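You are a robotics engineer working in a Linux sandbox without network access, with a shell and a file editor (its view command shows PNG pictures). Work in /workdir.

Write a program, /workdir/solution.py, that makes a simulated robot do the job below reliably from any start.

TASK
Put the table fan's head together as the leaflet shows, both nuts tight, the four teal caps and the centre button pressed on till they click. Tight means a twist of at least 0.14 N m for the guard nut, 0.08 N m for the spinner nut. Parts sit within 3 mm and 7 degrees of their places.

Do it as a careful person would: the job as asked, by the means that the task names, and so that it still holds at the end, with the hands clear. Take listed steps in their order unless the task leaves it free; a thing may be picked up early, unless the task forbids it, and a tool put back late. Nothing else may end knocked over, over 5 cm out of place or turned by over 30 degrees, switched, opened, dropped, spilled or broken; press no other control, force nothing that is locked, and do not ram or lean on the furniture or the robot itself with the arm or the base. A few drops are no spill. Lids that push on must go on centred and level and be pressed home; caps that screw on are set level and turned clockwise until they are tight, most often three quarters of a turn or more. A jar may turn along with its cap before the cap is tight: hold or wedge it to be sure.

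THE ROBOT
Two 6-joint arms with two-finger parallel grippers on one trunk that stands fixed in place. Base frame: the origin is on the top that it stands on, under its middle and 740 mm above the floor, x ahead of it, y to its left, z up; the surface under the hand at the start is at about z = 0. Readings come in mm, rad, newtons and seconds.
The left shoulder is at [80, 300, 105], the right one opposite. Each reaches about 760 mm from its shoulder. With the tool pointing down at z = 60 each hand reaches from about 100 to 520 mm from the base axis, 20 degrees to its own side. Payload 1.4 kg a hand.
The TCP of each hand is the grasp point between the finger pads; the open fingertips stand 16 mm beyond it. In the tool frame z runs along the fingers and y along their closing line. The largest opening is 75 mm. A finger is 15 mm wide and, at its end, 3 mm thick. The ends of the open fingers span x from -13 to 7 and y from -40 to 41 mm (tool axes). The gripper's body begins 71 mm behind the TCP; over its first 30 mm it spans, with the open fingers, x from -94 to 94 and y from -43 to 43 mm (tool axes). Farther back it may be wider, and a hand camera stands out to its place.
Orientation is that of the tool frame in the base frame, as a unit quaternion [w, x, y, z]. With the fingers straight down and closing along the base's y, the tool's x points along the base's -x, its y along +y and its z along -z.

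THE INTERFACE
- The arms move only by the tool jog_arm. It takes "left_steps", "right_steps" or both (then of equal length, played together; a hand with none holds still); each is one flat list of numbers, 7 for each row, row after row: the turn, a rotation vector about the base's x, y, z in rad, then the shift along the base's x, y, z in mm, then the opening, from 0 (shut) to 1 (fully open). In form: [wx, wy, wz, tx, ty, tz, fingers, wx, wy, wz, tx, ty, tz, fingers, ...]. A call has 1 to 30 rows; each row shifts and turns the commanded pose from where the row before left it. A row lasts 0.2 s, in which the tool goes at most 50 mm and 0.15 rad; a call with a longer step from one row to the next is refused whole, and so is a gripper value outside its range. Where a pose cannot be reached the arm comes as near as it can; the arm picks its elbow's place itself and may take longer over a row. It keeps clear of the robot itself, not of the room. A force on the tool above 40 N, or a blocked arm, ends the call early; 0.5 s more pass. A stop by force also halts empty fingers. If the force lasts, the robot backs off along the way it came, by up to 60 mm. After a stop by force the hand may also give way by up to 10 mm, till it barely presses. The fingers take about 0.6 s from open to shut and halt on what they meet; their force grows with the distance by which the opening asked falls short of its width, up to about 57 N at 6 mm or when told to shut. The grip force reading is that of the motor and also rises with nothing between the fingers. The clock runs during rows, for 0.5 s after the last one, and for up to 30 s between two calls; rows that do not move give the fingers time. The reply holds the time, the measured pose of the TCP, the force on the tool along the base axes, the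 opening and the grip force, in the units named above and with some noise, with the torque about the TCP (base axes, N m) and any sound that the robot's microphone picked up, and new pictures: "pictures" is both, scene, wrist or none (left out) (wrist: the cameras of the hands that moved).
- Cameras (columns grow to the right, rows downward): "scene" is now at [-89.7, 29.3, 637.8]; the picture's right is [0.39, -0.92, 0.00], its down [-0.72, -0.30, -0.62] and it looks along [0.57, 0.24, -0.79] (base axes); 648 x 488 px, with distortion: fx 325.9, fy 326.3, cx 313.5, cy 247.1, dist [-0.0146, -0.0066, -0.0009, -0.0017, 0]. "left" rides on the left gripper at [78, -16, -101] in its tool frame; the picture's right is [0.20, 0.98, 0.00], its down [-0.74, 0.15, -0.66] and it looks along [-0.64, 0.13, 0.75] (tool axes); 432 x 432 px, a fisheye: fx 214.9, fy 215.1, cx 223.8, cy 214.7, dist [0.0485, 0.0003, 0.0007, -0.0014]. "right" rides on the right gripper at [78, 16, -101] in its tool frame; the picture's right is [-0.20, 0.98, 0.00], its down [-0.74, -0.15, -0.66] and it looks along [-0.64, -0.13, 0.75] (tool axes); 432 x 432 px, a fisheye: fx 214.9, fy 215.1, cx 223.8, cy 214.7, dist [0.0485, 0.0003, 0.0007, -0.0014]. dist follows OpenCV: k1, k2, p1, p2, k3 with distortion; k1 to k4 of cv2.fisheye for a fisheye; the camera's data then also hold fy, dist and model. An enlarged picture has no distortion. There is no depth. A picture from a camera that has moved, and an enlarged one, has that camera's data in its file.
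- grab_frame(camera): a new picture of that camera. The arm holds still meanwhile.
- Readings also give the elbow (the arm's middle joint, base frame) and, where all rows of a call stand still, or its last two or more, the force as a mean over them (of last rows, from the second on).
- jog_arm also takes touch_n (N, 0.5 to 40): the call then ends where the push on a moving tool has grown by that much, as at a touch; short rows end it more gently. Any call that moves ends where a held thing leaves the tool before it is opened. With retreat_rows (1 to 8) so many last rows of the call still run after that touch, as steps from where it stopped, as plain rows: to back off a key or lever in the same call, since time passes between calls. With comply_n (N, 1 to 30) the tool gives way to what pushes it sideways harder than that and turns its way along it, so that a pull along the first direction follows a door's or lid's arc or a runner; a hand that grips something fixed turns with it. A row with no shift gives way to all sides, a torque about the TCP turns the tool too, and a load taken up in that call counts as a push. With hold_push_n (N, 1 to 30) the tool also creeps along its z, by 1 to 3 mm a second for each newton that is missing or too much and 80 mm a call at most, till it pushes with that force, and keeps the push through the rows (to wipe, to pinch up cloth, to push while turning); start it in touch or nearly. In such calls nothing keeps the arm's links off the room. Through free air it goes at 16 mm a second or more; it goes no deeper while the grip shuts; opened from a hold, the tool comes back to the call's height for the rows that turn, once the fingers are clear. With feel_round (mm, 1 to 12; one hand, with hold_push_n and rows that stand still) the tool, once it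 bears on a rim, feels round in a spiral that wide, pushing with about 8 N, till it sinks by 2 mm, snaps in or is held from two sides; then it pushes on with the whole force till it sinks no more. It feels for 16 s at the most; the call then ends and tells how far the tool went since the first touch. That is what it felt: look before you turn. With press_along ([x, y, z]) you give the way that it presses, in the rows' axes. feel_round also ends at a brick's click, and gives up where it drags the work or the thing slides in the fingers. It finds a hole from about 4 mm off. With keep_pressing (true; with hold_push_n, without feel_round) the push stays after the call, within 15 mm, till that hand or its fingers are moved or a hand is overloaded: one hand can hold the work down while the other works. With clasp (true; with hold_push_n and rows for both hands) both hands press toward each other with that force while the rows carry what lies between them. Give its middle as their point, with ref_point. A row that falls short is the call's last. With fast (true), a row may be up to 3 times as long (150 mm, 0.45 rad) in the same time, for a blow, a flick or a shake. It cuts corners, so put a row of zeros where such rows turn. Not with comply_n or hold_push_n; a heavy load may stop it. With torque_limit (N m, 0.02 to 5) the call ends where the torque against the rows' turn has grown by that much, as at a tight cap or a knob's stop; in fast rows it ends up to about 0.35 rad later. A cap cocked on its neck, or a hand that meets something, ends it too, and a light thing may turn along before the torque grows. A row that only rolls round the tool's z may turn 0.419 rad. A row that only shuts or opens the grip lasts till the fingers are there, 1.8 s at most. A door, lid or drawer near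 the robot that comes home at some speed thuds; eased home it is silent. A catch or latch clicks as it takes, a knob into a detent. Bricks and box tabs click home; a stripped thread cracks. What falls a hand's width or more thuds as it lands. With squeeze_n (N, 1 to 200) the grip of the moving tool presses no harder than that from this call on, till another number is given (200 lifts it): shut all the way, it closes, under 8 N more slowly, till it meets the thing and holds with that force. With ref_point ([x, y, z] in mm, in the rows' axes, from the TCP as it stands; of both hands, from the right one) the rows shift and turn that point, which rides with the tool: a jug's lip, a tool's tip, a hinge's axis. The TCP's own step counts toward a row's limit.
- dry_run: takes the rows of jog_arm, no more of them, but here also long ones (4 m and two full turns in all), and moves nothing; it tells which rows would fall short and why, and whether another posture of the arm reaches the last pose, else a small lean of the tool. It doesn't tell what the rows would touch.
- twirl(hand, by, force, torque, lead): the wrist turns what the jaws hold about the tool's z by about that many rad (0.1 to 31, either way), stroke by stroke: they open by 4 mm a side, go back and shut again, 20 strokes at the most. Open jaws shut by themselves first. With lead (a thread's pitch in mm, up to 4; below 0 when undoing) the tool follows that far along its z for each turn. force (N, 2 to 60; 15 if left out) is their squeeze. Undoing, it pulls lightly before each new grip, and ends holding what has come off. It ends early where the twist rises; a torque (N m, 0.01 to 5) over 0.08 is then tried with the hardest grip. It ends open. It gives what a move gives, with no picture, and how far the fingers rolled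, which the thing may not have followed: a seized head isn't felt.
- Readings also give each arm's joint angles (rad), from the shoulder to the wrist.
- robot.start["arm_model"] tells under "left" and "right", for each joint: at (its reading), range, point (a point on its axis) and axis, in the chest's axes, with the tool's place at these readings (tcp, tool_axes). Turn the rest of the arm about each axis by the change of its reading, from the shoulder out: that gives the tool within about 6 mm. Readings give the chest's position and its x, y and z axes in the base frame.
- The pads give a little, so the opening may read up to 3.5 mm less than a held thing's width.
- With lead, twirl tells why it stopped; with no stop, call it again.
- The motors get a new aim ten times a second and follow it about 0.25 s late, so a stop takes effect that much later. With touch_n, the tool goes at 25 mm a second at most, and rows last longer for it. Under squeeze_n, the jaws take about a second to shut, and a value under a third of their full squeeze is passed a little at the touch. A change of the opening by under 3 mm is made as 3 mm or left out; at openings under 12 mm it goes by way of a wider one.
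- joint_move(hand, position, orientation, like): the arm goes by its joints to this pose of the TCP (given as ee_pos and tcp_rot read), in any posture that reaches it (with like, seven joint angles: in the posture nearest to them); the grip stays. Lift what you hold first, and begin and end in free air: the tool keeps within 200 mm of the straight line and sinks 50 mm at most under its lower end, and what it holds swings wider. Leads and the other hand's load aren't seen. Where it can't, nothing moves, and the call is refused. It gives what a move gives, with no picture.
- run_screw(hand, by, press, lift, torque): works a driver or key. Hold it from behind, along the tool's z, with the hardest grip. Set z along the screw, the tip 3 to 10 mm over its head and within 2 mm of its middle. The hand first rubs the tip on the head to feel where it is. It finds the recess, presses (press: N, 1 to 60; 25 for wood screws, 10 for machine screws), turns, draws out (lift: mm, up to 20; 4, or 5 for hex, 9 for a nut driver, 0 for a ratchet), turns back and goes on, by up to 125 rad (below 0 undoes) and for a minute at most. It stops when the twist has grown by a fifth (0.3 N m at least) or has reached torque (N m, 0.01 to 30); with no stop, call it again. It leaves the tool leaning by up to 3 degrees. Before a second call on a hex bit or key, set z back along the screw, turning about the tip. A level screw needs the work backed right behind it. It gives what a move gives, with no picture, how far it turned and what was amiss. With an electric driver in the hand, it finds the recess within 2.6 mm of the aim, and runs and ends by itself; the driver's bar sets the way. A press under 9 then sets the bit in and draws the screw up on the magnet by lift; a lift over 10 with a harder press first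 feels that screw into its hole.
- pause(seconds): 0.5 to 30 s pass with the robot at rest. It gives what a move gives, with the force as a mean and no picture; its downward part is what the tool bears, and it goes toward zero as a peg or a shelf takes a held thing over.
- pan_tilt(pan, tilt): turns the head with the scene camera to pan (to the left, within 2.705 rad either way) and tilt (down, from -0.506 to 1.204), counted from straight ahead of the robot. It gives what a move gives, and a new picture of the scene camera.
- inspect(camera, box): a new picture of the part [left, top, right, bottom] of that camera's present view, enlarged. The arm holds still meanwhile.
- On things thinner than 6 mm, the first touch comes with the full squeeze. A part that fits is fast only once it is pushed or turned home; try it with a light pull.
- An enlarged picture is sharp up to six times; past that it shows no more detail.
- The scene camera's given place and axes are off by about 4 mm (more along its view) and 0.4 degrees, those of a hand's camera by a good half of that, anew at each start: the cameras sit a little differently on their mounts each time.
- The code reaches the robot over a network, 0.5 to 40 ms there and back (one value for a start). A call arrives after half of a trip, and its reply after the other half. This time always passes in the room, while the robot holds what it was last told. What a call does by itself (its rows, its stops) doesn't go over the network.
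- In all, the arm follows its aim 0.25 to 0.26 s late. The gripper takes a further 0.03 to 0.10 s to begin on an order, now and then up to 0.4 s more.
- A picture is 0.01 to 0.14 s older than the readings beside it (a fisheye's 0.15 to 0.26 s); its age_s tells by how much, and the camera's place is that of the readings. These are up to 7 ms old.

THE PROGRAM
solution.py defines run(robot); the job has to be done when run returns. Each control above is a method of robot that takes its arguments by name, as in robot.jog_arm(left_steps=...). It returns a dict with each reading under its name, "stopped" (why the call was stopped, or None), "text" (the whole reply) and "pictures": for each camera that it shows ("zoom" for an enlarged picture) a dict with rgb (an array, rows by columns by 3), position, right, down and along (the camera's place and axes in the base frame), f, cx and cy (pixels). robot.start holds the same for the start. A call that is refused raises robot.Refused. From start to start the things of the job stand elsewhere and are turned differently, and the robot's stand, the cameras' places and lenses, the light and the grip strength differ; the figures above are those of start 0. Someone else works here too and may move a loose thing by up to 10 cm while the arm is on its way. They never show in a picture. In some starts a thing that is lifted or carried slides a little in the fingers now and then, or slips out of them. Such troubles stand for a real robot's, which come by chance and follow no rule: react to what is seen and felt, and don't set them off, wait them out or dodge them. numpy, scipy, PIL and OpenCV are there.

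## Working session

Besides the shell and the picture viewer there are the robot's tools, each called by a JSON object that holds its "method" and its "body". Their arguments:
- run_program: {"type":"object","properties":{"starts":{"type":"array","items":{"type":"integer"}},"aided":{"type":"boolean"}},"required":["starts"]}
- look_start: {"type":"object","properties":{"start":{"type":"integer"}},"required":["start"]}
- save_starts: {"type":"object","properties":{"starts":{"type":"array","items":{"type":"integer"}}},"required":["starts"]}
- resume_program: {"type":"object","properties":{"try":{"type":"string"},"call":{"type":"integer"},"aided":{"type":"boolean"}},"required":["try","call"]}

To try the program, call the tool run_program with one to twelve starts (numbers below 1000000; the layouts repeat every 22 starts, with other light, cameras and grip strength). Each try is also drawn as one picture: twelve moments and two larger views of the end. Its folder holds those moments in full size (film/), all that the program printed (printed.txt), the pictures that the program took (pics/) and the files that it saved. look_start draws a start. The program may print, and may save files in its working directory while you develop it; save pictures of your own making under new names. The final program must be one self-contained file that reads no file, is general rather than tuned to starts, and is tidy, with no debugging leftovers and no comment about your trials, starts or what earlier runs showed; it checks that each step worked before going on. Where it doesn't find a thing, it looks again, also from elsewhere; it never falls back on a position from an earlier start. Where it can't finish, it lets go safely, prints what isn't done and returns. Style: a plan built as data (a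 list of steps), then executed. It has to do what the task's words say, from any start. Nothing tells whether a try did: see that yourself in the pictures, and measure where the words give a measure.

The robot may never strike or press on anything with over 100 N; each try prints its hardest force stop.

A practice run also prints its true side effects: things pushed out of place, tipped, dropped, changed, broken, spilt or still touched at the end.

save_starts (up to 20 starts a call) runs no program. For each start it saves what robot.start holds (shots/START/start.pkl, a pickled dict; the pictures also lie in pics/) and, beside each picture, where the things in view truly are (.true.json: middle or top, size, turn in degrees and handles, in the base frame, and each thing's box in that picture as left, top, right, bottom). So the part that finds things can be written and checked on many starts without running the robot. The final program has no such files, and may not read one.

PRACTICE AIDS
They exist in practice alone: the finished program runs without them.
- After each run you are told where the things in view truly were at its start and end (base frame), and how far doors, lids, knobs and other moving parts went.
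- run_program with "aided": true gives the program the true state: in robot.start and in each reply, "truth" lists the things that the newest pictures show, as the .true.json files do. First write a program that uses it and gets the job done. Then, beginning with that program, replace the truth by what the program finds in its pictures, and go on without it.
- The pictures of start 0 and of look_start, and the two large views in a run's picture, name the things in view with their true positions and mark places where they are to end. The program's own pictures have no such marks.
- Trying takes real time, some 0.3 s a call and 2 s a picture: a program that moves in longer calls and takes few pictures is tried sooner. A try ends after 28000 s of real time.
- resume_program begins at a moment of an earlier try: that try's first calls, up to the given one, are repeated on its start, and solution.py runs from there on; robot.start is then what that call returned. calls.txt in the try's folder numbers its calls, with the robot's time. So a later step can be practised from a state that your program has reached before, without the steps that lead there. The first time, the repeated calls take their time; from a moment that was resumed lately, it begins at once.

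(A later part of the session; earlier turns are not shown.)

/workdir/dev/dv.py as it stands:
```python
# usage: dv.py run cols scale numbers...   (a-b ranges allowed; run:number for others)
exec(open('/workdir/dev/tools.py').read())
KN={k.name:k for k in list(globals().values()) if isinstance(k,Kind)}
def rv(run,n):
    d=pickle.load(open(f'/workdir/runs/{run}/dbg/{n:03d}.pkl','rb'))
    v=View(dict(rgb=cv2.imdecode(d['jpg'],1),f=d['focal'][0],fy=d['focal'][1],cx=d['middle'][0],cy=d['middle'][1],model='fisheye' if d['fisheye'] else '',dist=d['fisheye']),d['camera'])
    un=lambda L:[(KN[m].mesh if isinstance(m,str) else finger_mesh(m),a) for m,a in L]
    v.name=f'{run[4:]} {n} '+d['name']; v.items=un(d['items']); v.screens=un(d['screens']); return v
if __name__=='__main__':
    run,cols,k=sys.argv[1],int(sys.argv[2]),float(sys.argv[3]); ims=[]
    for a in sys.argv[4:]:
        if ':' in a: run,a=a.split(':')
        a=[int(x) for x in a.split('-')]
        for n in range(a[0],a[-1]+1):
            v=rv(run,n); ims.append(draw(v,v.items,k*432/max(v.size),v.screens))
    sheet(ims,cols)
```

```bash
cd /workdir; for s in 72 79; do echo "=== $s"; grep -v 'stops so far' runs/051_start$s/log.txt | cut -c1-200 | grep -v 'stroke\|twist' | tail -45; done
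```

```text
=== 72
[120]  host 0.61 [1.41 -0.27 -0.75 -0.21 0.17 -0.14]
[120]  on guard nut 0.54 [0.31 0.23 1.71] tilt 0.4 yaw 1.7
[122]  host 0.60 [1.30 0.14 -0.97 -0.05 0.11 -0.05]
[122]  on guard nut 0.60 [0.04 -0.01 0.70] tilt 0.2 yaw -11.2
[122]    >> ['stopped in row 12 (left hand): the torque grew by the amount asked; the commanded pose is now the measured one']
[124]  host 0.60 [0.99 -0.35 -0.89 0.26 0.43 -0.13]
[124]  on guard nut 0.64 [-0.48 -0.16 -0.09] tilt 0.1 yaw -5.2
[124] == put the spacer on call 358 t494 wall1156 cpu43
[124] way merit 35.5 [-4.66 30.00] elbow 1.48 [549.95 259.99 22.61]
[125]  lying spacer 0.97 191 [552.03 258.72 19.01] [2.08 -1.27 -0.60 0.01 -0.07 1.71]
[126]  lying spacer 0.96 211 [553.22 260.35 18.96] [1.19 1.63 -0.05 0.04 -0.21 -4.21]
[126]  down t515 tip [552.91 260.36 22.44] az-4.7 lean30.3 w28.7 g0.1 F [0.50 0.70 -0.10] M [-0.03 -0.03 -0.01]
[126]  shut t517 tip [552.88 260.45 23.73] az-4.6 lean30.2 w14.0 g21.7 F [-0.17 0.02 -0.05] M [0.00 0.05 0.00]
[127]  held 0.88 [-0.15 0.24 -0.07 0.15 0.38 0.17] 14.0
[127] bring [-23.39 30.54] [0.42 0.61 1.14 0.93 1.62 0.14]
[128]  held 0.84 [-0.26 0.10 0.18 -0.21 0.10 0.11] 14.0
[129]  host 0.51 [-0.33 -0.41 -0.40 0.20 -0.04 -0.29]
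[129]  miss [1.15 1.22 10.71 -0.50 -0.20 -0.00]
[130]  held 0.78 [-0.10 0.04 0.05 0.08 0.04 0.12] 14.0
[131]  host 0.54 [-0.60 -0.09 -0.34 0.07 0.20 -0.04]
[131]  miss [-0.39 -0.53 1.90 0.26 -0.44 -0.00]
[132]  held 0.83 [0.01 -0.01 -0.01 -0.09 -0.00 -0.05] 14.0
[133]  host 0.55 [0.49 0.22 -0.57 0.10 0.02 0.16]
[133]  over [-0.83 -0.16 32.77] yaw -22.3 t537 tip [525.05 98.35 124.81] az-23.1 lean30.4 w14.0 g21.2 F [0.70 0.20 0.50] M [0.00 0.02 0.04]
[133]  open t549 tip [526.00 98.40 92.56] az-23.5 lean31.5 w29.0 g0.1 F [-0.18 0.22 0.10] M [-0.02 0.00 -0.02]
[135]  host 0.51 [0.67 0.56 -0.22 0.08 -0.06 0.14]
[135]  on spacer 0.74 [0.67 -0.16 -0.54] tilt 0.6 yaw -22.8
[135] == put the propeller on call 404 t550 wall1270 cpu48
[135] way merit 17.8 [-2.85 56.30] elbow 0.64 [756.81 265.24 25.23]
[137]  lying propeller 0.81 244 [761.02 265.76 9.55] [4.21 0.52 -2.68 0.18 0.34 -0.16]
[139]  lying propeller 0.85 294 [769.39 265.43 11.24] [8.37 -0.33 1.69 0.09 0.41 -0.21]
[139] !! put the propeller on: no room on the board for the propeller
[139] == put the propeller on call 415 t568 wall1298 cpu54
[139] !! put the propeller on: no room on the board for the propeller
[139] == put the propeller on call 419 t576 wall1312 cpu58
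[139] !! put the propeller on: no room on the board for the propeller
[139] == put the propeller on call 424 t584 wall1325 cpu61
[139] !! put the propeller on: no room on the board for the propeller
[139] == put the propeller on call 428 t592 wall1335 cpu65
[139] !! put the propeller on: no room on the board for the propeller
[139] == put the propeller on call 432 t599 wall1345 cpu68
[139] !! put the propeller on: no room on the board for the propeller
[139] == take the hand clear call 436 t606 wall1356 cpu71
[140] !! Not done: put the propeller on; start the spinner nut; tighten the spinner nut; put the front guard on; press cap 1 on; press cap 2 on; press cap 3 on; press cap 4 on; press the centre button
[140] == end wall1367 cpu72
=== 79
[91]  miss [-0.54 -1.34 3.01 0.09 -0.01 -0.25]
[92]  held 0.61 [-0.02 0.11 0.03 0.02 -0.00 0.29] 4.6
[93]  host 0.76 [1.23 1.18 0.43 -0.05 -0.12 0.12]
[93]  miss [0.28 -1.31 2.88 -0.17 -0.14 -0.13]
[94]  held 0.62 [0.02 0.05 -0.08 -0.01 0.05 -0.11] 4.6
[95]  host 0.75 [0.68 0.91 0.23 -0.03 -0.07 -0.03]
[95]  miss [0.12 0.21 2.14 -0.05 0.20 -0.11]
[96]  held 0.62 [-2.41 -2.54 0.29 -0.30 0.05 -1.81] 4.8
[97]  host 0.71 [-0.01 -0.50 -0.17 -0.05 -0.12 -0.18]
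[97]  over [-0.08 0.35 2.66] yaw -1.2 t168 tip [437.75 164.25 111.72] az-12.7 lean52.8 w4.8 g56.9 F [-0.36 0.04 -0.34] M [-0.01 -0.04 -0.01]
[97]   feel [0.59 0.66 0.60] aside [2.20 0.00] drift [0.00 0.00] yaw 0.0 [-1.00 0.70 -0.40]
[97]   feel [-0.13 0.04 1.16] aside [-2.17 1.03] drift [-0.18 -0.20] yaw 2.3 [2.30 -0.10 -0.40]
[97]   feel [0.64 0.72 1.07] aside [1.65 -2.01] drift [-0.14 -0.21] yaw -0.8 [-0.90 0.20 -0.20]
[97]   feel [0.22 1.57 1.09] aside [-0.68 2.72] drift [-0.33 -0.43] yaw -1.0 [1.40 -0.80 0.00]
[97]   feel [-0.34 -0.34 1.23] aside [-0.58 -2.94] drift [-0.40 -0.90] yaw 2.5 [0.40 1.20 -1.00]
[97]   feel [0.50 1.92 0.80] aside [1.90 2.57] drift [-0.29 -0.80] yaw 0.6 [-0.20 -0.60 -1.00]
[97]   feel [-1.00 -0.33 1.37] aside [-3.00 -1.61] drift [-0.44 -1.37] yaw -1.3 [0.60 -0.90 0.30]
[97]   feel [-0.48 -0.59 0.83] aside [3.60 0.18] drift [-0.14 -1.27] yaw 1.3 [-3.70 2.30 -0.70]
[97]   feel [-0.22 0.85 1.35] aside [-3.51 1.45] drift [-0.00 -1.10] yaw 1.7 [3.60 -1.80 -0.80]
[97]   feel [0.15 0.35 0.85] aside [2.69 -2.96] drift [0.07 -1.35] yaw -1.2 [-3.10 1.60 0.80]
[98]  held 0.59 [0.79 0.84 -0.17 0.19 -0.06 0.15] 4.6
[99]  host 0.67 [0.87 0.71 0.01 -0.09 -0.10 0.07]
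[99]  over [0.05 -0.07 0.50] yaw -1.2 t190 tip [438.51 163.99 111.28] az-12.7 lean52.0 w4.6 g56.5 F [-3.10 1.60 0.80] M [-0.01 0.01 0.05]
[99]  open t192 tip [438.52 163.72 112.28] az-12.6 lean52.0 w27.5 g0.1 F [0.14 -0.28 -0.28] M [0.02 0.02 0.05]
[101]  host 0.66 [0.46 0.61 0.49 -0.10 -0.08 0.04]
[101]  on rear guard 0.62 [-0.20 0.25 0.32] tilt 0.1 yaw -0.2
[101] == start the guard nut call 209 t193 wall425 cpu29
[101] way merit 35.4 [-5.54 30.00] elbow 1.90 [470.27 260.39 15.07]
[103]  lying guard nut 0.04 316 [492.82 250.05 13.29] [22.55 -10.34 1.72 0.03 -0.02 -6.00]
[104] spot guard nut 0.95 [476.00 172.00 11.00]
[106]  lying guard nut 0.71 363 [476.76 172.48 11.35] [0.76 0.48 0.35 -0.21 -0.26 6.67]
[106] !! start the guard nut: no room on the board for the guard nut
[106] == start the guard nut call 220 t202 wall452 cpu40
[106] !! start the guard nut: no room on the board for the guard nut
[106] == start the guard nut call 224 t216 wall476 cpu51
[106] !! start the guard nut: no room on the board for the guard nut
[106] == start the guard nut call 228 t231 wall498 cpu61
[106] !! start the guard nut: no room on the board for the guard nut
[106] == start the guard nut call 232 t245 wall523 cpu72
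[106] !! start the guard nut: no room on the board for the guard nut
[106] == start the guard nut call 236 t260 wall547 cpu82
[106] !! start the guard nut: no room on the board for the guard nut
[106] == take the hand clear call 241 t276 wall570 cpu92
[107] !! Not done: start the guard nut; tighten the guard nut; put the spacer on; put the propeller on; start the spinner nut; tighten the spinner nut; put the front guard on; press cap 1 on; press ca
[107] == end wall584 cpu92
```

```bash
cd /workdir; grep -v 'stops so far' runs/051_start81/log.txt | cut -c1-200 | grep -v 'stroke\|twist' | tail -32 | head -22; cat dev/d_parts.py
```

```text
[112]    >> ['stopped in row 11 (left hand): the torque grew by the amount asked; the commanded pose is now the measured one']
[114]  host 0.58 [0.02 -0.56 -0.20 0.12 0.17 0.30]
[114]  on guard nut 0.62 [-0.21 -0.06 -0.21] tilt 0.2 yaw 1.7
[114] == put the spacer on call 345 t485 wall1084 cpu39
[114] way merit 35.5 [-4.92 30.00] elbow 1.58 [531.49 259.23 22.15]
[115]  lying spacer 0.95 194 [533.51 259.92 18.99] [2.03 0.69 -0.16 0.00 -0.38 1.23]
[116]  lying spacer 0.96 226 [533.33 260.53 19.12] [-0.18 0.61 0.13 -0.03 -0.37 0.58]
[116]  down t500 tip [532.60 260.43 22.36] az-4.7 lean29.6 w28.8 g0.0 F [0.30 0.00 1.40] M [0.02 0.00 -0.01]
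[116]  shut t501 tip [533.78 260.58 22.86] az-4.9 lean29.9 w14.0 g22.0 F [-0.55 -0.06 0.30] M [0.02 -0.03 0.01]
[117]  held 0.91 [0.64 -0.07 0.26 -0.28 0.12 -0.30] 14.0
[117] bring [-24.07 29.98] [0.42 0.54 1.25 0.83 1.59 0.02]
[117] DROP spacer [534.13 261.24 63.72]
[117] !! put the spacer on: dropped on purpose
[117] == put the spacer on call 365 t508 wall1118 cpu41
[118] spot spacer 0.51 [534.23 261.42 11.00]
[119]  fallen spacer ['6:0.29', '28:0.35', '42:0.31', '61:0.59', '98:0.26'] 81 [523.50 257.54 15.96]
[120] way merit -35.4 [-3.92 22.00] elbow 1.41 [523.25 257.56 13.82]
[121]  fallen spacer ['6:0.10', '20:0.22', '46:0.33', '69:0.21', '90:0.30'] 85 [523.94 255.82 13.98]
[123] spot spacer 0.51 [523.50 257.54 11.00]
[124]  fallen spacer ['7:0.29', '20:0.28', '42:0.22', '64:0.48', '88:0.24'] 82 [524.38 253.16 18.99]
[125] !! put the spacer on: no way to turn the spacer over
[125] == put the spacer on call 386 t524 wall1146 cpu44


# ---------------------------------------------------------------- the parts, each about the middle of its foot

WHITE, BLACK = (1, 1, 1), (-1, -1, -1)
PEG_SHOULDER, REAR_GUARD_FOOT, FRONT_GUARD_FOOT = 8.0, 62.0, 34.0
PIN_CIRCLE = 91.0
PIN_PLACES = [PIN_CIRCLE * heading((k + 0.5) * math.pi / 2) for k in range(4)]
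BLADE = np.array([(14.1, -4.9, 3.0), (39.4, -17.5, 1.4), (54.2, -16.5, 2.4), (63.4, -6.4, 4.8), (66.1, 12.7, 8.5),
                  (59.9, 29.9, 12.6), (48.7, 41.0, 15.5), (38.4, 41.7, 16.8), (29.4, 32.2, 15.8), (21.3, 17.8, 13.5),
                  (12.8, 8.6, 11.1)])
WIRES, WIRE = 28, np.array([(80, 10), (77.8, 18), (73.5, 23.3), (68, 27.2), (56, 31.6), (44, 33.1), (22, 33.8)])
BANDS = list(zip((22, 40, 52, 60, 66, 71, 75, 78), (40, 52, 60, 66, 71, 75, 78, 80)))


def dome(radius, hub, depth):
    """How far a guard's wires lie off its rim."""
    return depth * math.sqrt(1 - (max(radius - hub, 0) / (80 - hub)) ** 2)


def housing_mesh():
    body = square([(0, 0), (32, 0), (32, 59)], 11.7, 4) + square([(29.5, 62), (0, 62)], 11.5, 4)
    return Mesh(body, square([(12, 62), (12, 64.5), (0, 64.5)]), lathe([(10, 64.5), (10, 77), (0, 77)]),
                lathe([(3, 77), (3, 114), (2, 115), (0, 115)], 16), square([(44.5, 0), (44.5, 30), (32.3, 30), (32.3, 0)]))


def rim(foot, top):
    return lathe([(79, foot), (81, foot), (81, top), (79, top), (79, foot)], 32)


def posts(shoulder):
    return [lathe([(0, 31), (8, 31), (8, shoulder), (3, shoulder), (3, 47), (2, 48), (0, 48)], 16, at) for at in PIN_PLACES]


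def hub(foot):
    return lathe([(r, foot + z) for r, z in ((6.2, 0), (22, 0), (22, 8), (21, 9), (7.2, 9), (6.2, 8), (6.2, 0))])


def wires(foot, half=0.75):
    """The front guard's wires, as square bars."""
    along = np.gradient(WIRE, axis=0)
    across = half * along[:, ::-1] * [1, -1] / np.linalg.norm(along, axis=1, keepdims=True)
    bar = [[(r + out * dr, side * half, foot + z + out * dz) for out, side in ((1, -1), (1, 1), (-1, 1), (-1, -1))]
           for (r, z), (dr, dz) in zip(WIRE, across)]
    return [[carry(upright((0, 0, 0), (k + 0.5) * 2 * math.pi / WIRES), ring) for ring in bar] for k in range(WIRES)]


def rear_guard_mesh():
    plate = lathe([(27, 0), (27, 3)])
    hole = [np.c_[12.4 * ring[:, :2] / np.abs(ring[:, :2]).max(1, keepdims=True), ring[:, 2]] for ring in plate]
    return Mesh(rim(24, 34), [hole[0], *plate, hole[1], hole[0]], *posts(34), tone=WHITE)


def front_guard_mesh():
    eyes = [lathe([(3.4, 0), (8, 0), (8, 3), (3.4, 3), (3.4, 0)], 16, at) for at in PIN_PLACES]
    return Mesh(rim(0, 10), hub(33), *eyes, tone=WHITE)


def propeller_mesh():
    middle, thick = np.tile(BLADE.mean(0), (len(BLADE), 1)), 1.6 * UP
    blades = [[carry(upright((0, 0, 0), k * 120 * DEG), ring) for ring in (middle - thick, BLADE - thick, BLADE, middle)]
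              for k in range(3)]
    return Mesh(lathe([(3.2, 0), (15, 0), (15, 19.2), (14.2, 20), (3.2, 20), (3.2, 0)]), *blades, tone=(-1, 0, 1))


def finger_mesh(width):
    """Both fingers in the tool's frame, from sections (z, least and greatest x, inner and outer y)."""
    sections = [(-58, -95, 8.7, 2.9, 2.9), (-58, -95, 8.7, 2.9, 25), (-28, -40.6, 8.2, 1.4, 13.2), (-12.8, -27.5, 8, 0, 7.2),
                (15, -5.4, 7.5, 0, 2.8), (16, -4, 6.7, 0.1, 2.3), (16, 0, 0, 1, 1)]
    rings = np.array([[(x0, y0, z), (x1, y0, z), (x1, y1, z), (x0, y1, z)] for z, x0, x1, y0, y1 in sections]) + [0, width / 2, 0]
    return Mesh(rings, rings[:, ::-1] * [1, -1, 1], tone=BLACK)


class Kind:
    """A sort of part. Its bulk is a list of upright rings (x, y, inner and outer radius, foot, top); it looks alike
    again after a turn by period; a guard's wires run along wire (radius, height)."""

    def __init__(self, name, mesh, bulk, period=None, wire=()):
        self.name, self.mesh, self.bulk, self.period, self.wire = name, mesh, np.array(bulk, float), period, wire
        self.height = self.bulk[:, 5].max()
        self.radius = (np.hypot(*self.bulk[:, :2].T) + self.bulk[:, 3]).max()


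HOUSING = Kind("housing", housing_mesh(),
               [(0, 0, 0, 45, 0, 30), *[(x, y, 0, 15, 0, 30) for x in (-33, 33) for y in (-33, 33)], (0, 0, 0, 41, 0, 62),
                (0, 0, 0, 10, 0, 77), (0, 0, 0, 3, 0, 115)], 90 * DEG)
REAR_GUARD = Kind("rear guard", rear_guard_mesh(),
                  [(0, 0, 0, 27, 0, 3), *[(0, 0, inner, outer, 23 - dome(inner, 27, 22), 25 - dome(outer, 27, 22)) for inner, outer in BANDS],
                   (0, 0, 79, 81, 24, 34), *[(*at[:2], 0, 8, 30, 34) for at in PIN_PLACES],
                   *[(*at[:2], 0, 3, 34, 48) for at in PIN_PLACES]], 90 * DEG,
                  [(radius, 24 - dome(radius, 27, 22)) for radius in range(36, 77, 4)])
FRONT_GUARD = Kind("front guard", front_guard_mesh(),
                   [(0, 0, 0, 22, 33, 42), *[(0, 0, 0, outer, 0, 11 + dome((inner + outer) / 2, 22, 26)) for inner, outer in BANDS],
                    (0, 0, 0, 81, 0, 10), *[(*at[:2], 0, 8, 0, 3) for at in PIN_PLACES]], 90 * DEG,
                   [(radius, 10 + dome(radius, 22, 26)) for radius in range(32, 77, 4)])
CAGE = Kind("cage", Mesh(rim(24, 44), hub(67), *posts(37), *wires(FRONT_GUARD_FOOT), tone=WHITE),
            np.vstack([REAR_GUARD.bulk, FRONT_GUARD.bulk + np.array([0, 0, 0, 0, 1, 1]) * FRONT_GUARD_FOOT]), 90 * DEG)
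PROPELLER = Kind("propeller", propeller_mesh(),
                 [(0, 0, 0, 15, 0, 20), *[(*carry(upright((0, 0, 0), k * 120 * DEG), (x, y, 0))[:2], 0, r, 0, top)
                                         for k in range(3) for x, y, r, top in ((45, 25, 18, 17), (48, 0, 19, 10), (22, 5, 11, 13))]],
                 120 * DEG)
GUARD_NUT = Kind("guard nut", Mesh(lobed([(10.6, 0, 0), (19.1, 1.4, 0), (20, 1.4, 0.9), (20, 1.4, 11.1), (19.1, 1.4, 12), (10.6, 0, 12), (10.6, 0, 0)]),
                                   tone=(1, 0.3, 1)), [(0, 0, 10, 20, 0, 12)], 36 * DEG)
SPINNER_NUT = Kind("spinner nut", Mesh(lobed([(0, 0, 12), (3.2, 0, 12), (3.2, 0, 0.9), (4.1, 0, 0), (13, 1, 0), (13, 1, 8.8), (12.4, 0, 8.81), (12.4, 0, 12.9), (8.4, 0, 17), (0, 0, 17)]),
                                       tone=(1, 0, -1)), [(0, 0, 0, 13, 0, 17)], 36 * DEG)
SPACER = Kind("spacer", Mesh(lathe([(3.3, 0), (7.5, 0), (7.5, 10), (4.1, 10), (3.3, 9.2), (3.3, 0)]), tone=BLACK), [(0, 0, 0, 7.5, 0, 10)])
CAP = Kind("cap", Mesh(lathe([(0, 11), (3, 11), (3, 1), (4, 0), (7.5, 0), (7.5, 13), (6.5, 14), (0, 14)]), tone=(-1, 0.5, 0.5)), [(0, 0, 0, 7.5, 0, 14)])
BUTTON = Kind("button", Mesh(lathe([(0, 0), (5, 0), (6, 1), (6, 5.4), (17, 5.4), (17, 12), (15, 14), (0, 14)], 32), tone=(1, 0.5, -1)),
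              [(0, 0, 0, 17, 0, 14)])
STAND = Kind("ring stand", Mesh(lathe([(6.5, 0), (13, 0), (13, 8), (6.5, 8), (6.5, 0)]), tone=(1, 0.3, -0.5)), [(0, 0, 0, 13, 0, 8)])
PEG = Kind("peg", Mesh(lathe([(0, 0), (6, 0), (6, 8), (0, 8)])), [(0, 0, 0, 6, 0, 8), (0, 0, 0, 3, 0, 16)])
```

```bash
cd /workdir; for f in runs/04[678]_start*/log.txt runs/051_start*/log.txt; do grep -v 'stops so far' $f | grep -B3 'not between the fingers\|leaves the tool\|left the' | grep -v '^--' | cut -c1-110 | head -0; done; for f in runs/04[678]_start*/log.txt; do echo "$f: $(grep '!!' $f | grep -v 'put together\.' | cut -c1-100 | sort -u | head -3 | tr '\n' '|')"; done | grep '!!' | cut -c6-330
```

```text
046_start0/log.txt: [199] !! press cap 1 on: the arm was stopped: stopped in row 9 (left hand): the arm was blocked (han|[200] !! press cap 1 on: the cap does not show on its seat|[201] !! press cap 1 on: the arm was stopped: stopped in row 7 (left hand): the arm was blocked (han|
046_start10/log.txt: [205] !! press cap 1 on: the arm was stopped: stopped in row 6 (left hand): the arm was blocked (han|
046_start12/log.txt: [185] !! put the front guard on: the arm was stopped: stopped in row 4 (left hand): the held thing l|[217] !! press cap 1 on: the arm was stopped: stopped in row 7 (left hand): the arm was blocked (han|[57] !! put the rear guard on: the arm was stopped: stopped in row 5 (left hand): the held thing lef|
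046_start13/log.txt: [271] !! press the centre button on: the button is not to be seen|[286] !! press the centre button on: the button is not to be seen|[301] !! press the centre button on: the button is not to be seen|
046_start15/log.txt: [183] !! press cap 1 on: the arm was stopped: stopped in row 6 (left hand): the arm was blocked (han|[194] !! press cap 1 on: the arm was stopped: stopped in row 7 (left hand): the arm was blocked (han|[195] !! press cap 1 on: the arm was stopped: stopped in row 6 (left hand): the arm was blocked (han|
046_start16/log.txt: [137] !! start the spinner nut: the arm was stopped: stopped in row 10 (left hand): the held thing l|[202] !! press cap 1 on: the arm was stopped: stopped in row 6 (left hand): the arm was blocked (han|[203] !! press cap 1 on: the cap does not show on its seat|
046_start17/log.txt: [182] !! press cap 1 on: the arm was stopped: stopped in row 7 (left hand): the arm was blocked (han|[216] !! press cap 3 on: the arm was stopped: stopped in row 7 (left hand): the arm was blocked (han|[217] !! press cap 3 on: the arm was stopped: stopped in row 7 (left hand): the arm was blocked (han|
046_start2/log.txt: [211] !! press cap 1 on: the cap does not show on its seat|[212] !! press cap 1 on: the cap does not show on its seat|[213] !! press cap 1 on: the cap does not show on its seat|
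046_start3/log.txt: [196] !! press cap 1 on: the arm was stopped: stopped in row 6 (left hand): the arm was blocked (han|[197] !! press cap 1 on: the arm was stopped: stopped in row 7 (left hand): the arm was blocked (han|[198] !! press cap 1 on: the cap does not show on its seat|
046_start7/log.txt: [229] !! press cap 3 on: the arm was stopped: stopped in row 7 (left hand): the arm was blocked (han|[230] !! press cap 3 on: the arm was stopped: stopped in row 7 (left hand): the arm was blocked (han|[231] !! press cap 3 on: the arm was stopped: stopped in row 8 (left hand): the arm was blocked (han|
046_start8/log.txt: [184] !! press cap 1 on: the arm was stopped: stopped in row 6 (left hand): the arm was blocked (han|
047_start16/log.txt: [196] !! press cap 1 on: the cap does not click|[204] !! press cap 1 on: the cap does not click|[217] !! press cap 1 on: the cap does not click|
047_start2/log.txt: [272] !! press cap 1 on: the cap does not go on|[304] !! press cap 1 on: the cap does not go on|[306] !! press cap 1 on: no room on the board for the cap|
047_start23/log.txt: [193] !! press cap 1 on: the cap does not click|[205] !! press cap 1 on: the cap does not click|[208] !! press cap 1 on: no room on the board for the cap|
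047_start28/log.txt: [131] !! put the propeller on: no room on the board for the propeller|[132] !! Not done: put the propeller on; start the spinner nut; tighten the spinner nut; put the fro|
047_start29/log.txt: [190] !! press cap 1 on: the cap does not click|[202] !! press cap 1 on: the cap does not click|
047_start31/log.txt: [224] !! press the centre button on: the arm was stopped: stopped in row 14 (left hand): the held th|
047_start36/log.txt: [196] !! press cap 1 on: the cap does not click|[208] !! press cap 1 on: the cap does not click|[219] !! press cap 1 on: the cap does not click|
048_start2/log.txt: [273] !! press the centre button on: no free way for the hand|
048_start28/log.txt: [148] !! put the propeller on: the arm was stopped: stopped in row 20 (left hand): the held thing le|
048_start45/log.txt: [56] !! put the rear guard on: the arm was stopped: stopped in row 8 (left hand): the held thing lef|
048_start47/log.txt: [237] !! press the centre button on: the button does not click|[245] !! press the centre button on: the button does not click|
048_start48/log.txt: [171] !! put the front guard on: the arm was stopped: stopped in row 4 (left hand): the held thing l|
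048_start53/log.txt: [244] !! press the centre button on: the arm was stopped: stopped in row 18 (left hand): the held th|[264] !! press the centre button on: the button does not click|[276] !! press the centre button on: the button does not click|
```

```bash
cd /workdir; python dev/dv.py 051_start81 3 1.0 118-124 051_start79:104-106 | head -0; python dev/dv.py 051_start81 3 1.0 119 121 124 051_start79:104-106
```

```text
(no output)
```

View /workdir/pics/m.png

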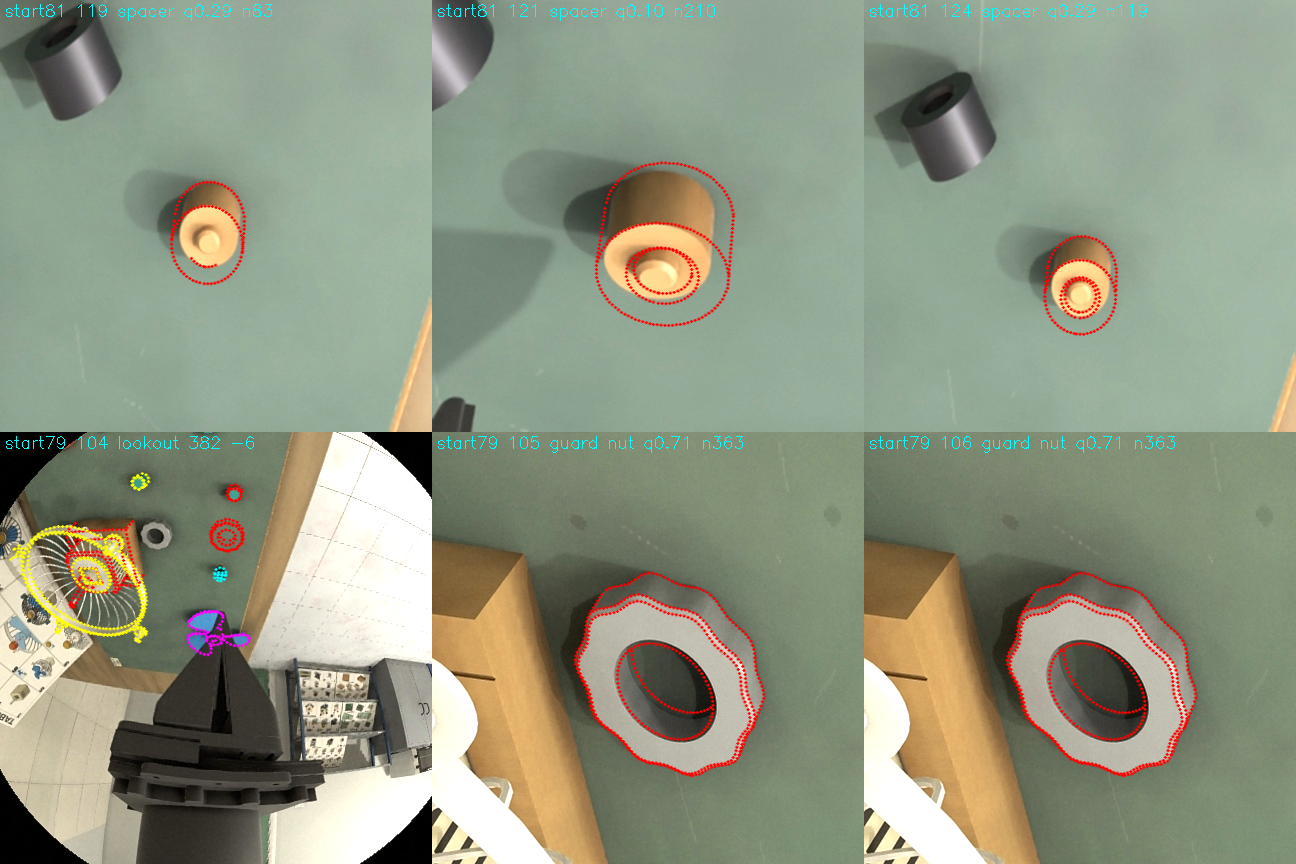

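```bash
cd /workdir/dev; cat g_spot.py c_view.py
```

```text
# ---------------------------------------------------------------- spotting things from afar

CELL = 2.0
GRID = np.stack(np.meshgrid(np.arange(0, 1000, CELL), np.arange(-200, 560, CELL), indexing="ij"), -1)


class Look:
    """How a kind shows: its tint against the board (log ratios of red and of blue to green, and of the brightness),
    the bands that bear it (inner and outer radius, height), the quality of a fit that can be trusted, and the heights
    over the board at which it may stand."""

    def __init__(self, tint, bands, trusted=0.5, feet=(0.0,)):
        self.tint, self.bands, self.trusted, self.feet = np.array(tint), bands, trusted, feet

    def likeness(self, tints):
        """How far each tint is this one's, from 0 to 1."""
        strength = math.hypot(*self.tint[:2])
        spread = np.array([0.04 + 0.2 * strength] * 2 + [0.25 + 0.4 * strength])
        own, tints = self.tint / spread, tints / spread
        share = np.clip(tints @ own / (own @ own), 0, 1.3)
        return (np.minimum(share, 1) ** 2 * np.exp(-((tints - share[..., None] * own) ** 2).sum(-1) / 2)).astype(np.float32)


LOOKS = {
    HOUSING: Look((0.19, -0.05, 0.55), [(12, 28, 62)]),
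    REAR_GUARD: Look((0.12, 0.04, 0.5), [(78, 82, 29), (17, 26, 3)]),
    FRONT_GUARD: Look((0.12, 0.04, 0.5), [(78, 82, 5), (9, 21, 42)]),
    PROPELLER: Look((-0.42, 0.42, 0.13), [(5, 14, 20), (28, 56, 9)]),
    GUARD_NUT: Look((0.11, 0.09, 0.26), [(12, 18, 12)], 0.38),
    SPINNER_NUT: Look((0.72, -0.62, 0.13), [(0, 10, 13)]),
    BUTTON: Look((0.36, -0.73, 0.39), [(0, 14, 13)]),
    STAND: Look((0.37, -0.28, 0.34), [(8, 12, 8)]),
    CAP: Look((-0.62, 0.06, 0.05), [(0, 5.5, 12)]),
    SPACER: Look((0.12, 0.08, -0.6), [(0, 6, 6)], 0.4, (PEG_SHOULDER, 0.0)),
}


def tints_of(rgb, blur):
    red, green, blue = np.moveaxis(np.log(cv2.GaussianBlur(rgb.astype(np.float32), (0, 0), blur) + 4), -1, 0)
    return np.dstack([red - green, blue - green, (red + green + blue) / 3])


def band_mean(image, inner, outer):
    span = np.arange(-math.ceil(outer / CELL), math.ceil(outer / CELL) + 1) * CELL
    radius = np.hypot(*np.meshgrid(span, span))
    kernel = ((radius >= inner) & (radius <= outer)).astype(np.float32)
    return cv2.filter2D(image, -1, kernel / kernel.sum(), borderType=cv2.BORDER_CONSTANT)


class Chart:
    """A wide view, laid out on level grids. fingers holds the points of each finger."""

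    RANGE = 440.0

    def __init__(self, view, fingers):
        self.view, self.levels = view, {}
        pixels = np.dstack(np.indices(view.rgb.shape[:2])[::-1])
        self.free = view.shows(pixels).astype(np.uint8)
        for finger in view.pixels(fingers):
            cv2.fillConvexPoly(self.free, cv2.convexHull(finger.astype(np.int32)), 0)
            self.free[int(np.percentile(finger[:, 1], 80)):] = 0
        self.free = cv2.erode(self.free, np.ones((7, 7), np.uint8)).astype(np.float32)
        self.near = np.linalg.norm(GRID - view.eye[:2], axis=-1) < self.RANGE
        ground = np.linalg.norm(view.on_level(pixels, BOARD) - view.eye, axis=-1) < self.RANGE
        tints = tints_of(view.rgb, 2.5)[ground & (self.free > 0)]
        board = np.median(tints[np.argsort(tints[:, 0] + tints[:, 1])[:len(tints) // 5]], 0)
        board = np.median(tints[np.abs(tints - board)[:, :2].max(1) < 0.08], 0)
        self.tints = tints_of(view.rgb, 0.7) - board
        self.bare = (np.abs(self.laid(tints_of(view.rgb, 1.7) - board, BOARD)[..., :2]).max(-1) < 0.07) * self.seen(BOARD)

    def laid(self, image, z):
        if z not in self.levels:
            self.levels[z] = self.view.pixels(np.dstack([GRID, np.full(GRID.shape[:2], z)]))
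        return sample(image, self.levels[z])

    def seen(self, z):
        return self.laid(self.free, z) * self.near

    def spots(self, kind, most=8):
        """The likeliest places of things of this kind, on or next to the board, each with its score."""
        look = LOOKS[kind]
        like, foot = look.likeness(self.tints) * self.free, BOARD + look.feet[0]
        score = 1.0
        for inner, outer, height in look.bands:
            seen = band_mean(self.seen(foot + height), inner, outer)
            score = score * band_mean(self.laid(like, foot + height) * self.near, inner, outer).clip(0) / np.maximum(seen, 0.75)
        around = np.minimum(self.laid(like, foot), self.laid(like, foot + look.bands[0][2]))
        edge = max(outer for _, outer, _ in look.bands) * 1.15 + 4
        score = score ** (1 / len(look.bands)) - band_mean(around, edge, edge + 8)
        score *= np.minimum(band_mean(self.bare, kind.radius, kind.radius + 24) / 0.15, 1) * (GRID[..., 1] > OWN_SIDE)
        found = []
        while len(found) < most and score.max() > 0.3:
            cell = np.unravel_index(np.argmax(score), score.shape)
            found.append((float(score[cell]), np.r_[GRID[cell], foot]))
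            score[np.linalg.norm(GRID - GRID[cell], axis=-1) < min(1.8 * kind.radius, 45) + 3] = 0
        return found

# ---------------------------------------------------------------- pictures

class View:
    """A picture with its lens and the camera's pose."""

    def __init__(self, picture, camera):
        self.rgb, self.camera = np.asarray(picture["rgb"]), camera
        self.focal = np.array([picture["f"], picture.get("fy", picture["f"])], float)
        self.middle = np.array([picture["cx"], picture["cy"]], float)
        self.fisheye = list(picture["dist"]) if picture.get("model") == "fisheye" else None
        self.size = np.array(self.rgb.shape[1::-1])
        self._slopes, self.edge_maps = None, {}

    @property
    def eye(self):
        return self.camera[:3, 3]

    def pixels(self, points):
        local = (np.asarray(points, float) - self.eye) @ self.camera[:3, :3]
        flat, depth = local[..., :2], local[..., 2:]
        if self.fisheye is None:
            return self.middle + self.focal * flat / np.maximum(depth, 1e-3)
        off = np.maximum(np.linalg.norm(flat, axis=-1, keepdims=True), 1e-9)
        return self.middle + self.focal * flat / off * self._bent(np.minimum(np.arctan2(off, depth), 1.6))

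    def _bent(self, angle):
        return angle * (1 + sum(k * angle ** (2 * i + 2) for i, k in enumerate(self.fisheye)))

    def rays(self, pixels):
        flat = (np.asarray(pixels, float) - self.middle) / self.focal
        off = np.maximum(np.linalg.norm(flat, axis=-1, keepdims=True), 1e-9)
        table = np.linspace(0, 1.6, 400)
        angle = np.arctan(off) if self.fisheye is None else np.interp(off, self._bent(table), table)
        return np.concatenate([flat / off * np.sin(angle), np.cos(angle)], -1) @ self.camera[:3, :3].T

    def on_level(self, pixels, z):
        ray = self.rays(pixels)
        return self.eye + ray * (z - self.eye[2]) / np.minimum(ray[..., 2:], -1e-3)

    def shows(self, pixels, border=3):
        inside = ((pixels >= border) & (pixels <= self.size - 1 - border)).all(-1)
        if self.fisheye is not None:
            inside &= np.linalg.norm(pixels - self.middle, axis=-1) < 1.08 * self.focal[0]
        return inside

    def scale(self, point):
        """Pixels per mm at the point."""
        ray = point - self.eye
        a = np.cross(ray, self.camera[:3, 1])
        b = np.cross(ray, a)
        u = self.pixels([point, point + a / np.linalg.norm(a), point + b / np.linalg.norm(b)])
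        return math.sqrt(abs(np.linalg.det(u[1:] - u[0])))

    @property
    def slopes(self):
        """Slopes of the colours along the columns and the rows, and a gain that lifts those in dark places."""
        if self._slopes is None:
            level = cv2.GaussianBlur(self.rgb.astype(np.float32), (0, 0), 0.9)
            light = cv2.GaussianBlur(level.mean(2), (0, 0), 2.0) + 6
            gain = 25 / (light * np.percentile(light, 60))
            self._slopes = [cv2.Sobel(level, cv2.CV_32F, *order, ksize=3) / 8 for order in ((1, 0), (0, 1))] + [gain]
        return self._slopes


def sample(image, pixels):
    pixels = np.asarray(pixels, np.float32)
    return cv2.remap(image, pixels[..., 0], pixels[..., 1], cv2.INTER_LINEAR)


class Contour:
    """The visible edges of a posed mesh in a view, as samples with their normals in the picture."""

    def __init__(self, view, mesh, at, screens=(), pitch=5.0):
        eye = carry(inverse(at), view.eye)
        middle = mesh.points.mean(0)
        spacing = pitch / view.scale(carry(at, middle)) / np.linalg.norm(middle - eye)
        ends, share, out = mesh.contour(eye, spacing)
        a, b = mesh.points[ends[:, 0]], mesh.points[ends[:, 1]]
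        local = a + (b - a) * share[:, None]
        world = carry(at, local)
        pixels = view.pixels(world)
        keep = view.shows(pixels)
        keep[keep] = ~mesh.hides(eye, local[keep])
        for other, there in screens:
            back = inverse(there)
            keep[keep] = ~other.hides(carry(back, view.eye), carry(back, world[keep]), -1.0)
        along = view.pixels(carry(at, local + (b - a) * 0.01)) - pixels
        along /= np.maximum(np.linalg.norm(along, axis=1, keepdims=True), 1e-12)
        normals = along @ [[0, 1], [-1, 0]]
        outward = np.sign(((view.pixels(carry(at, local + out * 0.01)) - pixels) * normals).sum(1))
        self.ends, self.share, self.local, self.pixels = ends[keep], share[keep], local[keep], pixels[keep]
        self.normals = (normals * np.where(outward < 0, -1, 1)[:, None])[keep]
        self.outline, self.tone = (out.any(1) & mesh.tone.any())[keep], mesh.tone

    def __len__(self):
        return len(self.pixels)


def edge_strength(across, along):
    """How clear an edge is, 0 to 1, from the squared slopes across and along it."""
    power = np.maximum(across - 2.5 * along, 0)
    return power / (power + 0.06)


def nearest_edges(view, contour, reach):
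    """For each sample the offset along its normal to the likeliest edge, and how clear that is."""
    offsets = np.arange(-reach - 0.5, reach + 0.6, 0.5)
    n = contour.normals[:, None]
    spots = contour.pixels[:, None] + n * offsets[:, None]
    gx, gy, gain = (sample(slope, spots) for slope in view.slopes)
    change = gx * n[..., :1] + gy * n[..., 1:]
    across = (change ** 2).sum(-1)
    along = ((gy * n[..., :1] - gx * n[..., 1:]) ** 2).sum(-1)
    peak = (across[:, 1:-1] >= across[:, :-2]) & (across[:, 1:-1] > across[:, 2:])
    fitting = np.where(contour.outline[:, None] & (change @ contour.tone > 0), 0.3, 1.0)
    clear = (edge_strength(across * gain, along * gain) * fitting)[:, 1:-1] * peak
    best = np.argmax(clear * np.exp(-(offsets[1:-1] / reach) ** 2), 1)
    row = np.arange(len(best))
    before, top, after = (np.sqrt(across[row, best + k]) for k in range(3))
    fine = np.clip(0.5 * (before - after) / np.minimum(before - 2 * top + after, -1e-9), -0.5, 0.5)
    return offsets[best + 1] + 0.5 * fine, clear[row, best]


def best_shift(view, contour, reach):
    """The shift of the contour in the picture, within reach, that lays it on the most edges, and its score."""
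    step = max(1, int(round(reach / 14)))
    span, margin = int(reach // step), 14 * step + 8
    key = (step, tuple(contour.tone))
    if key not in view.edge_maps:
        gx, gy, gain = view.slopes
        xx, xy, yy = ((a * b).sum(-1) * gain for a, b in ((gx, gx), (gx, gy), (gy, gy)))
        tx, ty = gx @ contour.tone, gy @ contour.tone
        maps = {}
        for kind in range(12):
            c, s = math.cos(kind * math.pi / 12), math.sin(kind * math.pi / 12)
            across = c * c * xx + 2 * c * s * xy + s * s * yy
            clear = edge_strength(across, xx + yy - across)
            rising = c * tx + s * ty > 0
            for name, share in (((kind, False), 1.0), ((kind, True), 1 - 0.7 * rising), ((kind + 12, True), 0.3 + 0.7 * rising)):
                wide = cv2.dilate((clear * share).astype(np.float32), np.ones((step | 1, step | 1), np.uint8))
                maps[name] = np.pad(cv2.GaussianBlur(wide, (0, 0), 0.6 * step), margin)
            maps[kind + 12, False] = maps[kind, False]
        view.edge_maps[key] = maps
    kinds = np.rint(np.arctan2(contour.normals[:, 1], contour.normals[:, 0]) * 12 / math.pi).astype(int) % 24
    corners = np.rint(contour.pixels).astype(int) + margin - span * step
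    wide = 2 * span * step + 1
    score = np.zeros((2 * span + 1,) * 2, np.float32)
    for kind, outline, (x, y) in zip(kinds, contour.outline, corners):
        score += view.edge_maps[key][kind, bool(outline)][y:y + wide:step, x:x + wide:step]
    y, x = np.unravel_index(np.argmax(score), score.shape)
    return np.array([x - span, y - span]) * step, score[y, x] / (len(contour) + 10)


class Fit:
    """A pose found in pictures: its information matrix and the share of the contour that lies on edges."""

    def __init__(self, at, information, quality, count):
        self.at, self.information, self.quality, self.count = at, information, quality, count


def refine(views, mesh, at, prior, sigma, screens=(), reaches=(6, 4, 2.5, 2)):
    """Lays the mesh on the edges of the views; sigma says how far the pose may lie from the prior one."""
    stiff = np.diag(1 / np.asarray(sigma, float) ** 2)
    information, quality, count = np.zeros((6, 6)), 0.0, 0
    for reach in reaches:
        found = []
        for view in views:
            contour = Contour(view, mesh, at, screens)
            if len(contour) > 3:
                offset, clear = nearest_edges(view, contour, reach)
                found.append((view, contour, (contour.pixels * contour.normals).sum(1) + offset, clear))
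        if not found:
            break
        clear = np.concatenate([f[3] for f in found])

        def misses(t):
            return np.concatenate([(v.pixels(carry(t, c.local)) * c.normals).sum(1) - aim for v, c, aim, _ in found])

        miss = misses(at)
        tiny = np.diag([1e-2] * 3 + [1e-4] * 3)
        slope = np.stack([(misses(nudged(at, d)) - miss) / d.max() for d in tiny], 1)
        for width in (1.0, 0.7, 0.5, 0.4):
            weight = clear / (1 + (miss / (width * reach)) ** 2) ** 2
            information = slope.T @ (slope * weight[:, None]) / 4
            step = np.linalg.solve(information + stiff, stiff @ gap(prior, at) - slope.T @ (weight * miss) / 4)
            at = nudged(at, step)
            miss = misses(at)
        quality, count = float(np.mean((clear > 0.25) & (np.abs(miss) < 1.2))), len(miss)
    return Fit(at, information, quality, count)


def slide(view, mesh, at, reach, screens, level):
    """The pose moved across the view, by up to reach pixels, onto the most edges, and its score."""
    contour = Contour(view, mesh, at, screens, 7.0)
    if len(contour) < 8:
        return at, 0.0
    shift, score = best_shift(view, contour, reach)
    point = carry(at, contour.local.mean(0))
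    pixel = view.pixels(point) + shift
    if level:
        return shifted(at, view.on_level(pixel, point[2]) - point), score
    ray = (point - view.eye) / np.linalg.norm(point - view.eye)
    swing = turn(np.cross(ray, view.rays(pixel)))
    return pose(view.eye - swing @ view.eye, swing) @ at, score


def locate(view, mesh, guesses, reach, sigma, screens=(), level=False, keep=3):
    """Finds the mesh within reach (mm) of one of the guessed poses; with level, it slides at the guess's height."""
    span = int(np.clip(reach * view.scale(carry(guesses[0], mesh.points.mean(0))), 3, 110))
    starts = []
    for guess in guesses:
        at, score = slide(view, mesh, guess, span, screens, level)
        if span > 24:
            at, score = slide(view, mesh, at, 22, screens, level)
        starts.append((score, at, guess))
    starts.sort(key=lambda start: -start[0])
    fits = [refine([view], mesh, at, guess, sigma, screens, (8, 6, 4, 3, 2)) for _, at, guess in starts[:keep]]
    return max(fits, key=lambda fit: fit.quality)



def by_wires(view, kind, fit, sigma, screens, wires=28, steps=48):
    """The fit of a guard, turned to where its wires show as light lines."""
    pitch = 2 * math.pi / wires
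    circle = np.array([heading(angle) for angle in np.arange(wires * steps) * pitch / steps])
    pixels = view.pixels(carry(fit.at, [radius * circle + height * UP for radius, height in kind.wire]))
    white = sample(cv2.GaussianBlur(view.rgb.min(2).astype(np.float32), (0, 0), 0.8), pixels)
    ridge = white - np.maximum(np.roll(white, steps // 4, 1), np.roll(white, -steps // 4, 1))
    score = (np.clip(ridge, -40, 40) * view.shows(pixels)).reshape(-1, steps).mean(0)
    score = sum(np.roll(score, k) * (4 - abs(k)) / 16 for k in range(-3, 4))
    if score.max() - np.median(score) < 4.5:
        return fit
    starts = [fit.at @ upright((0, 0, 0), (np.argmax(score) / steps - 0.5 + k) * pitch) for k in (0, -1, 1)]
    fits = [refine([view], kind.mesh, at, at, (*sigma[:5], 0.002), screens, (6, 4, 3, 2)) for at in starts]
    return max(fits, key=lambda found: found.quality + 0.02 * (found is fits[0]))
```

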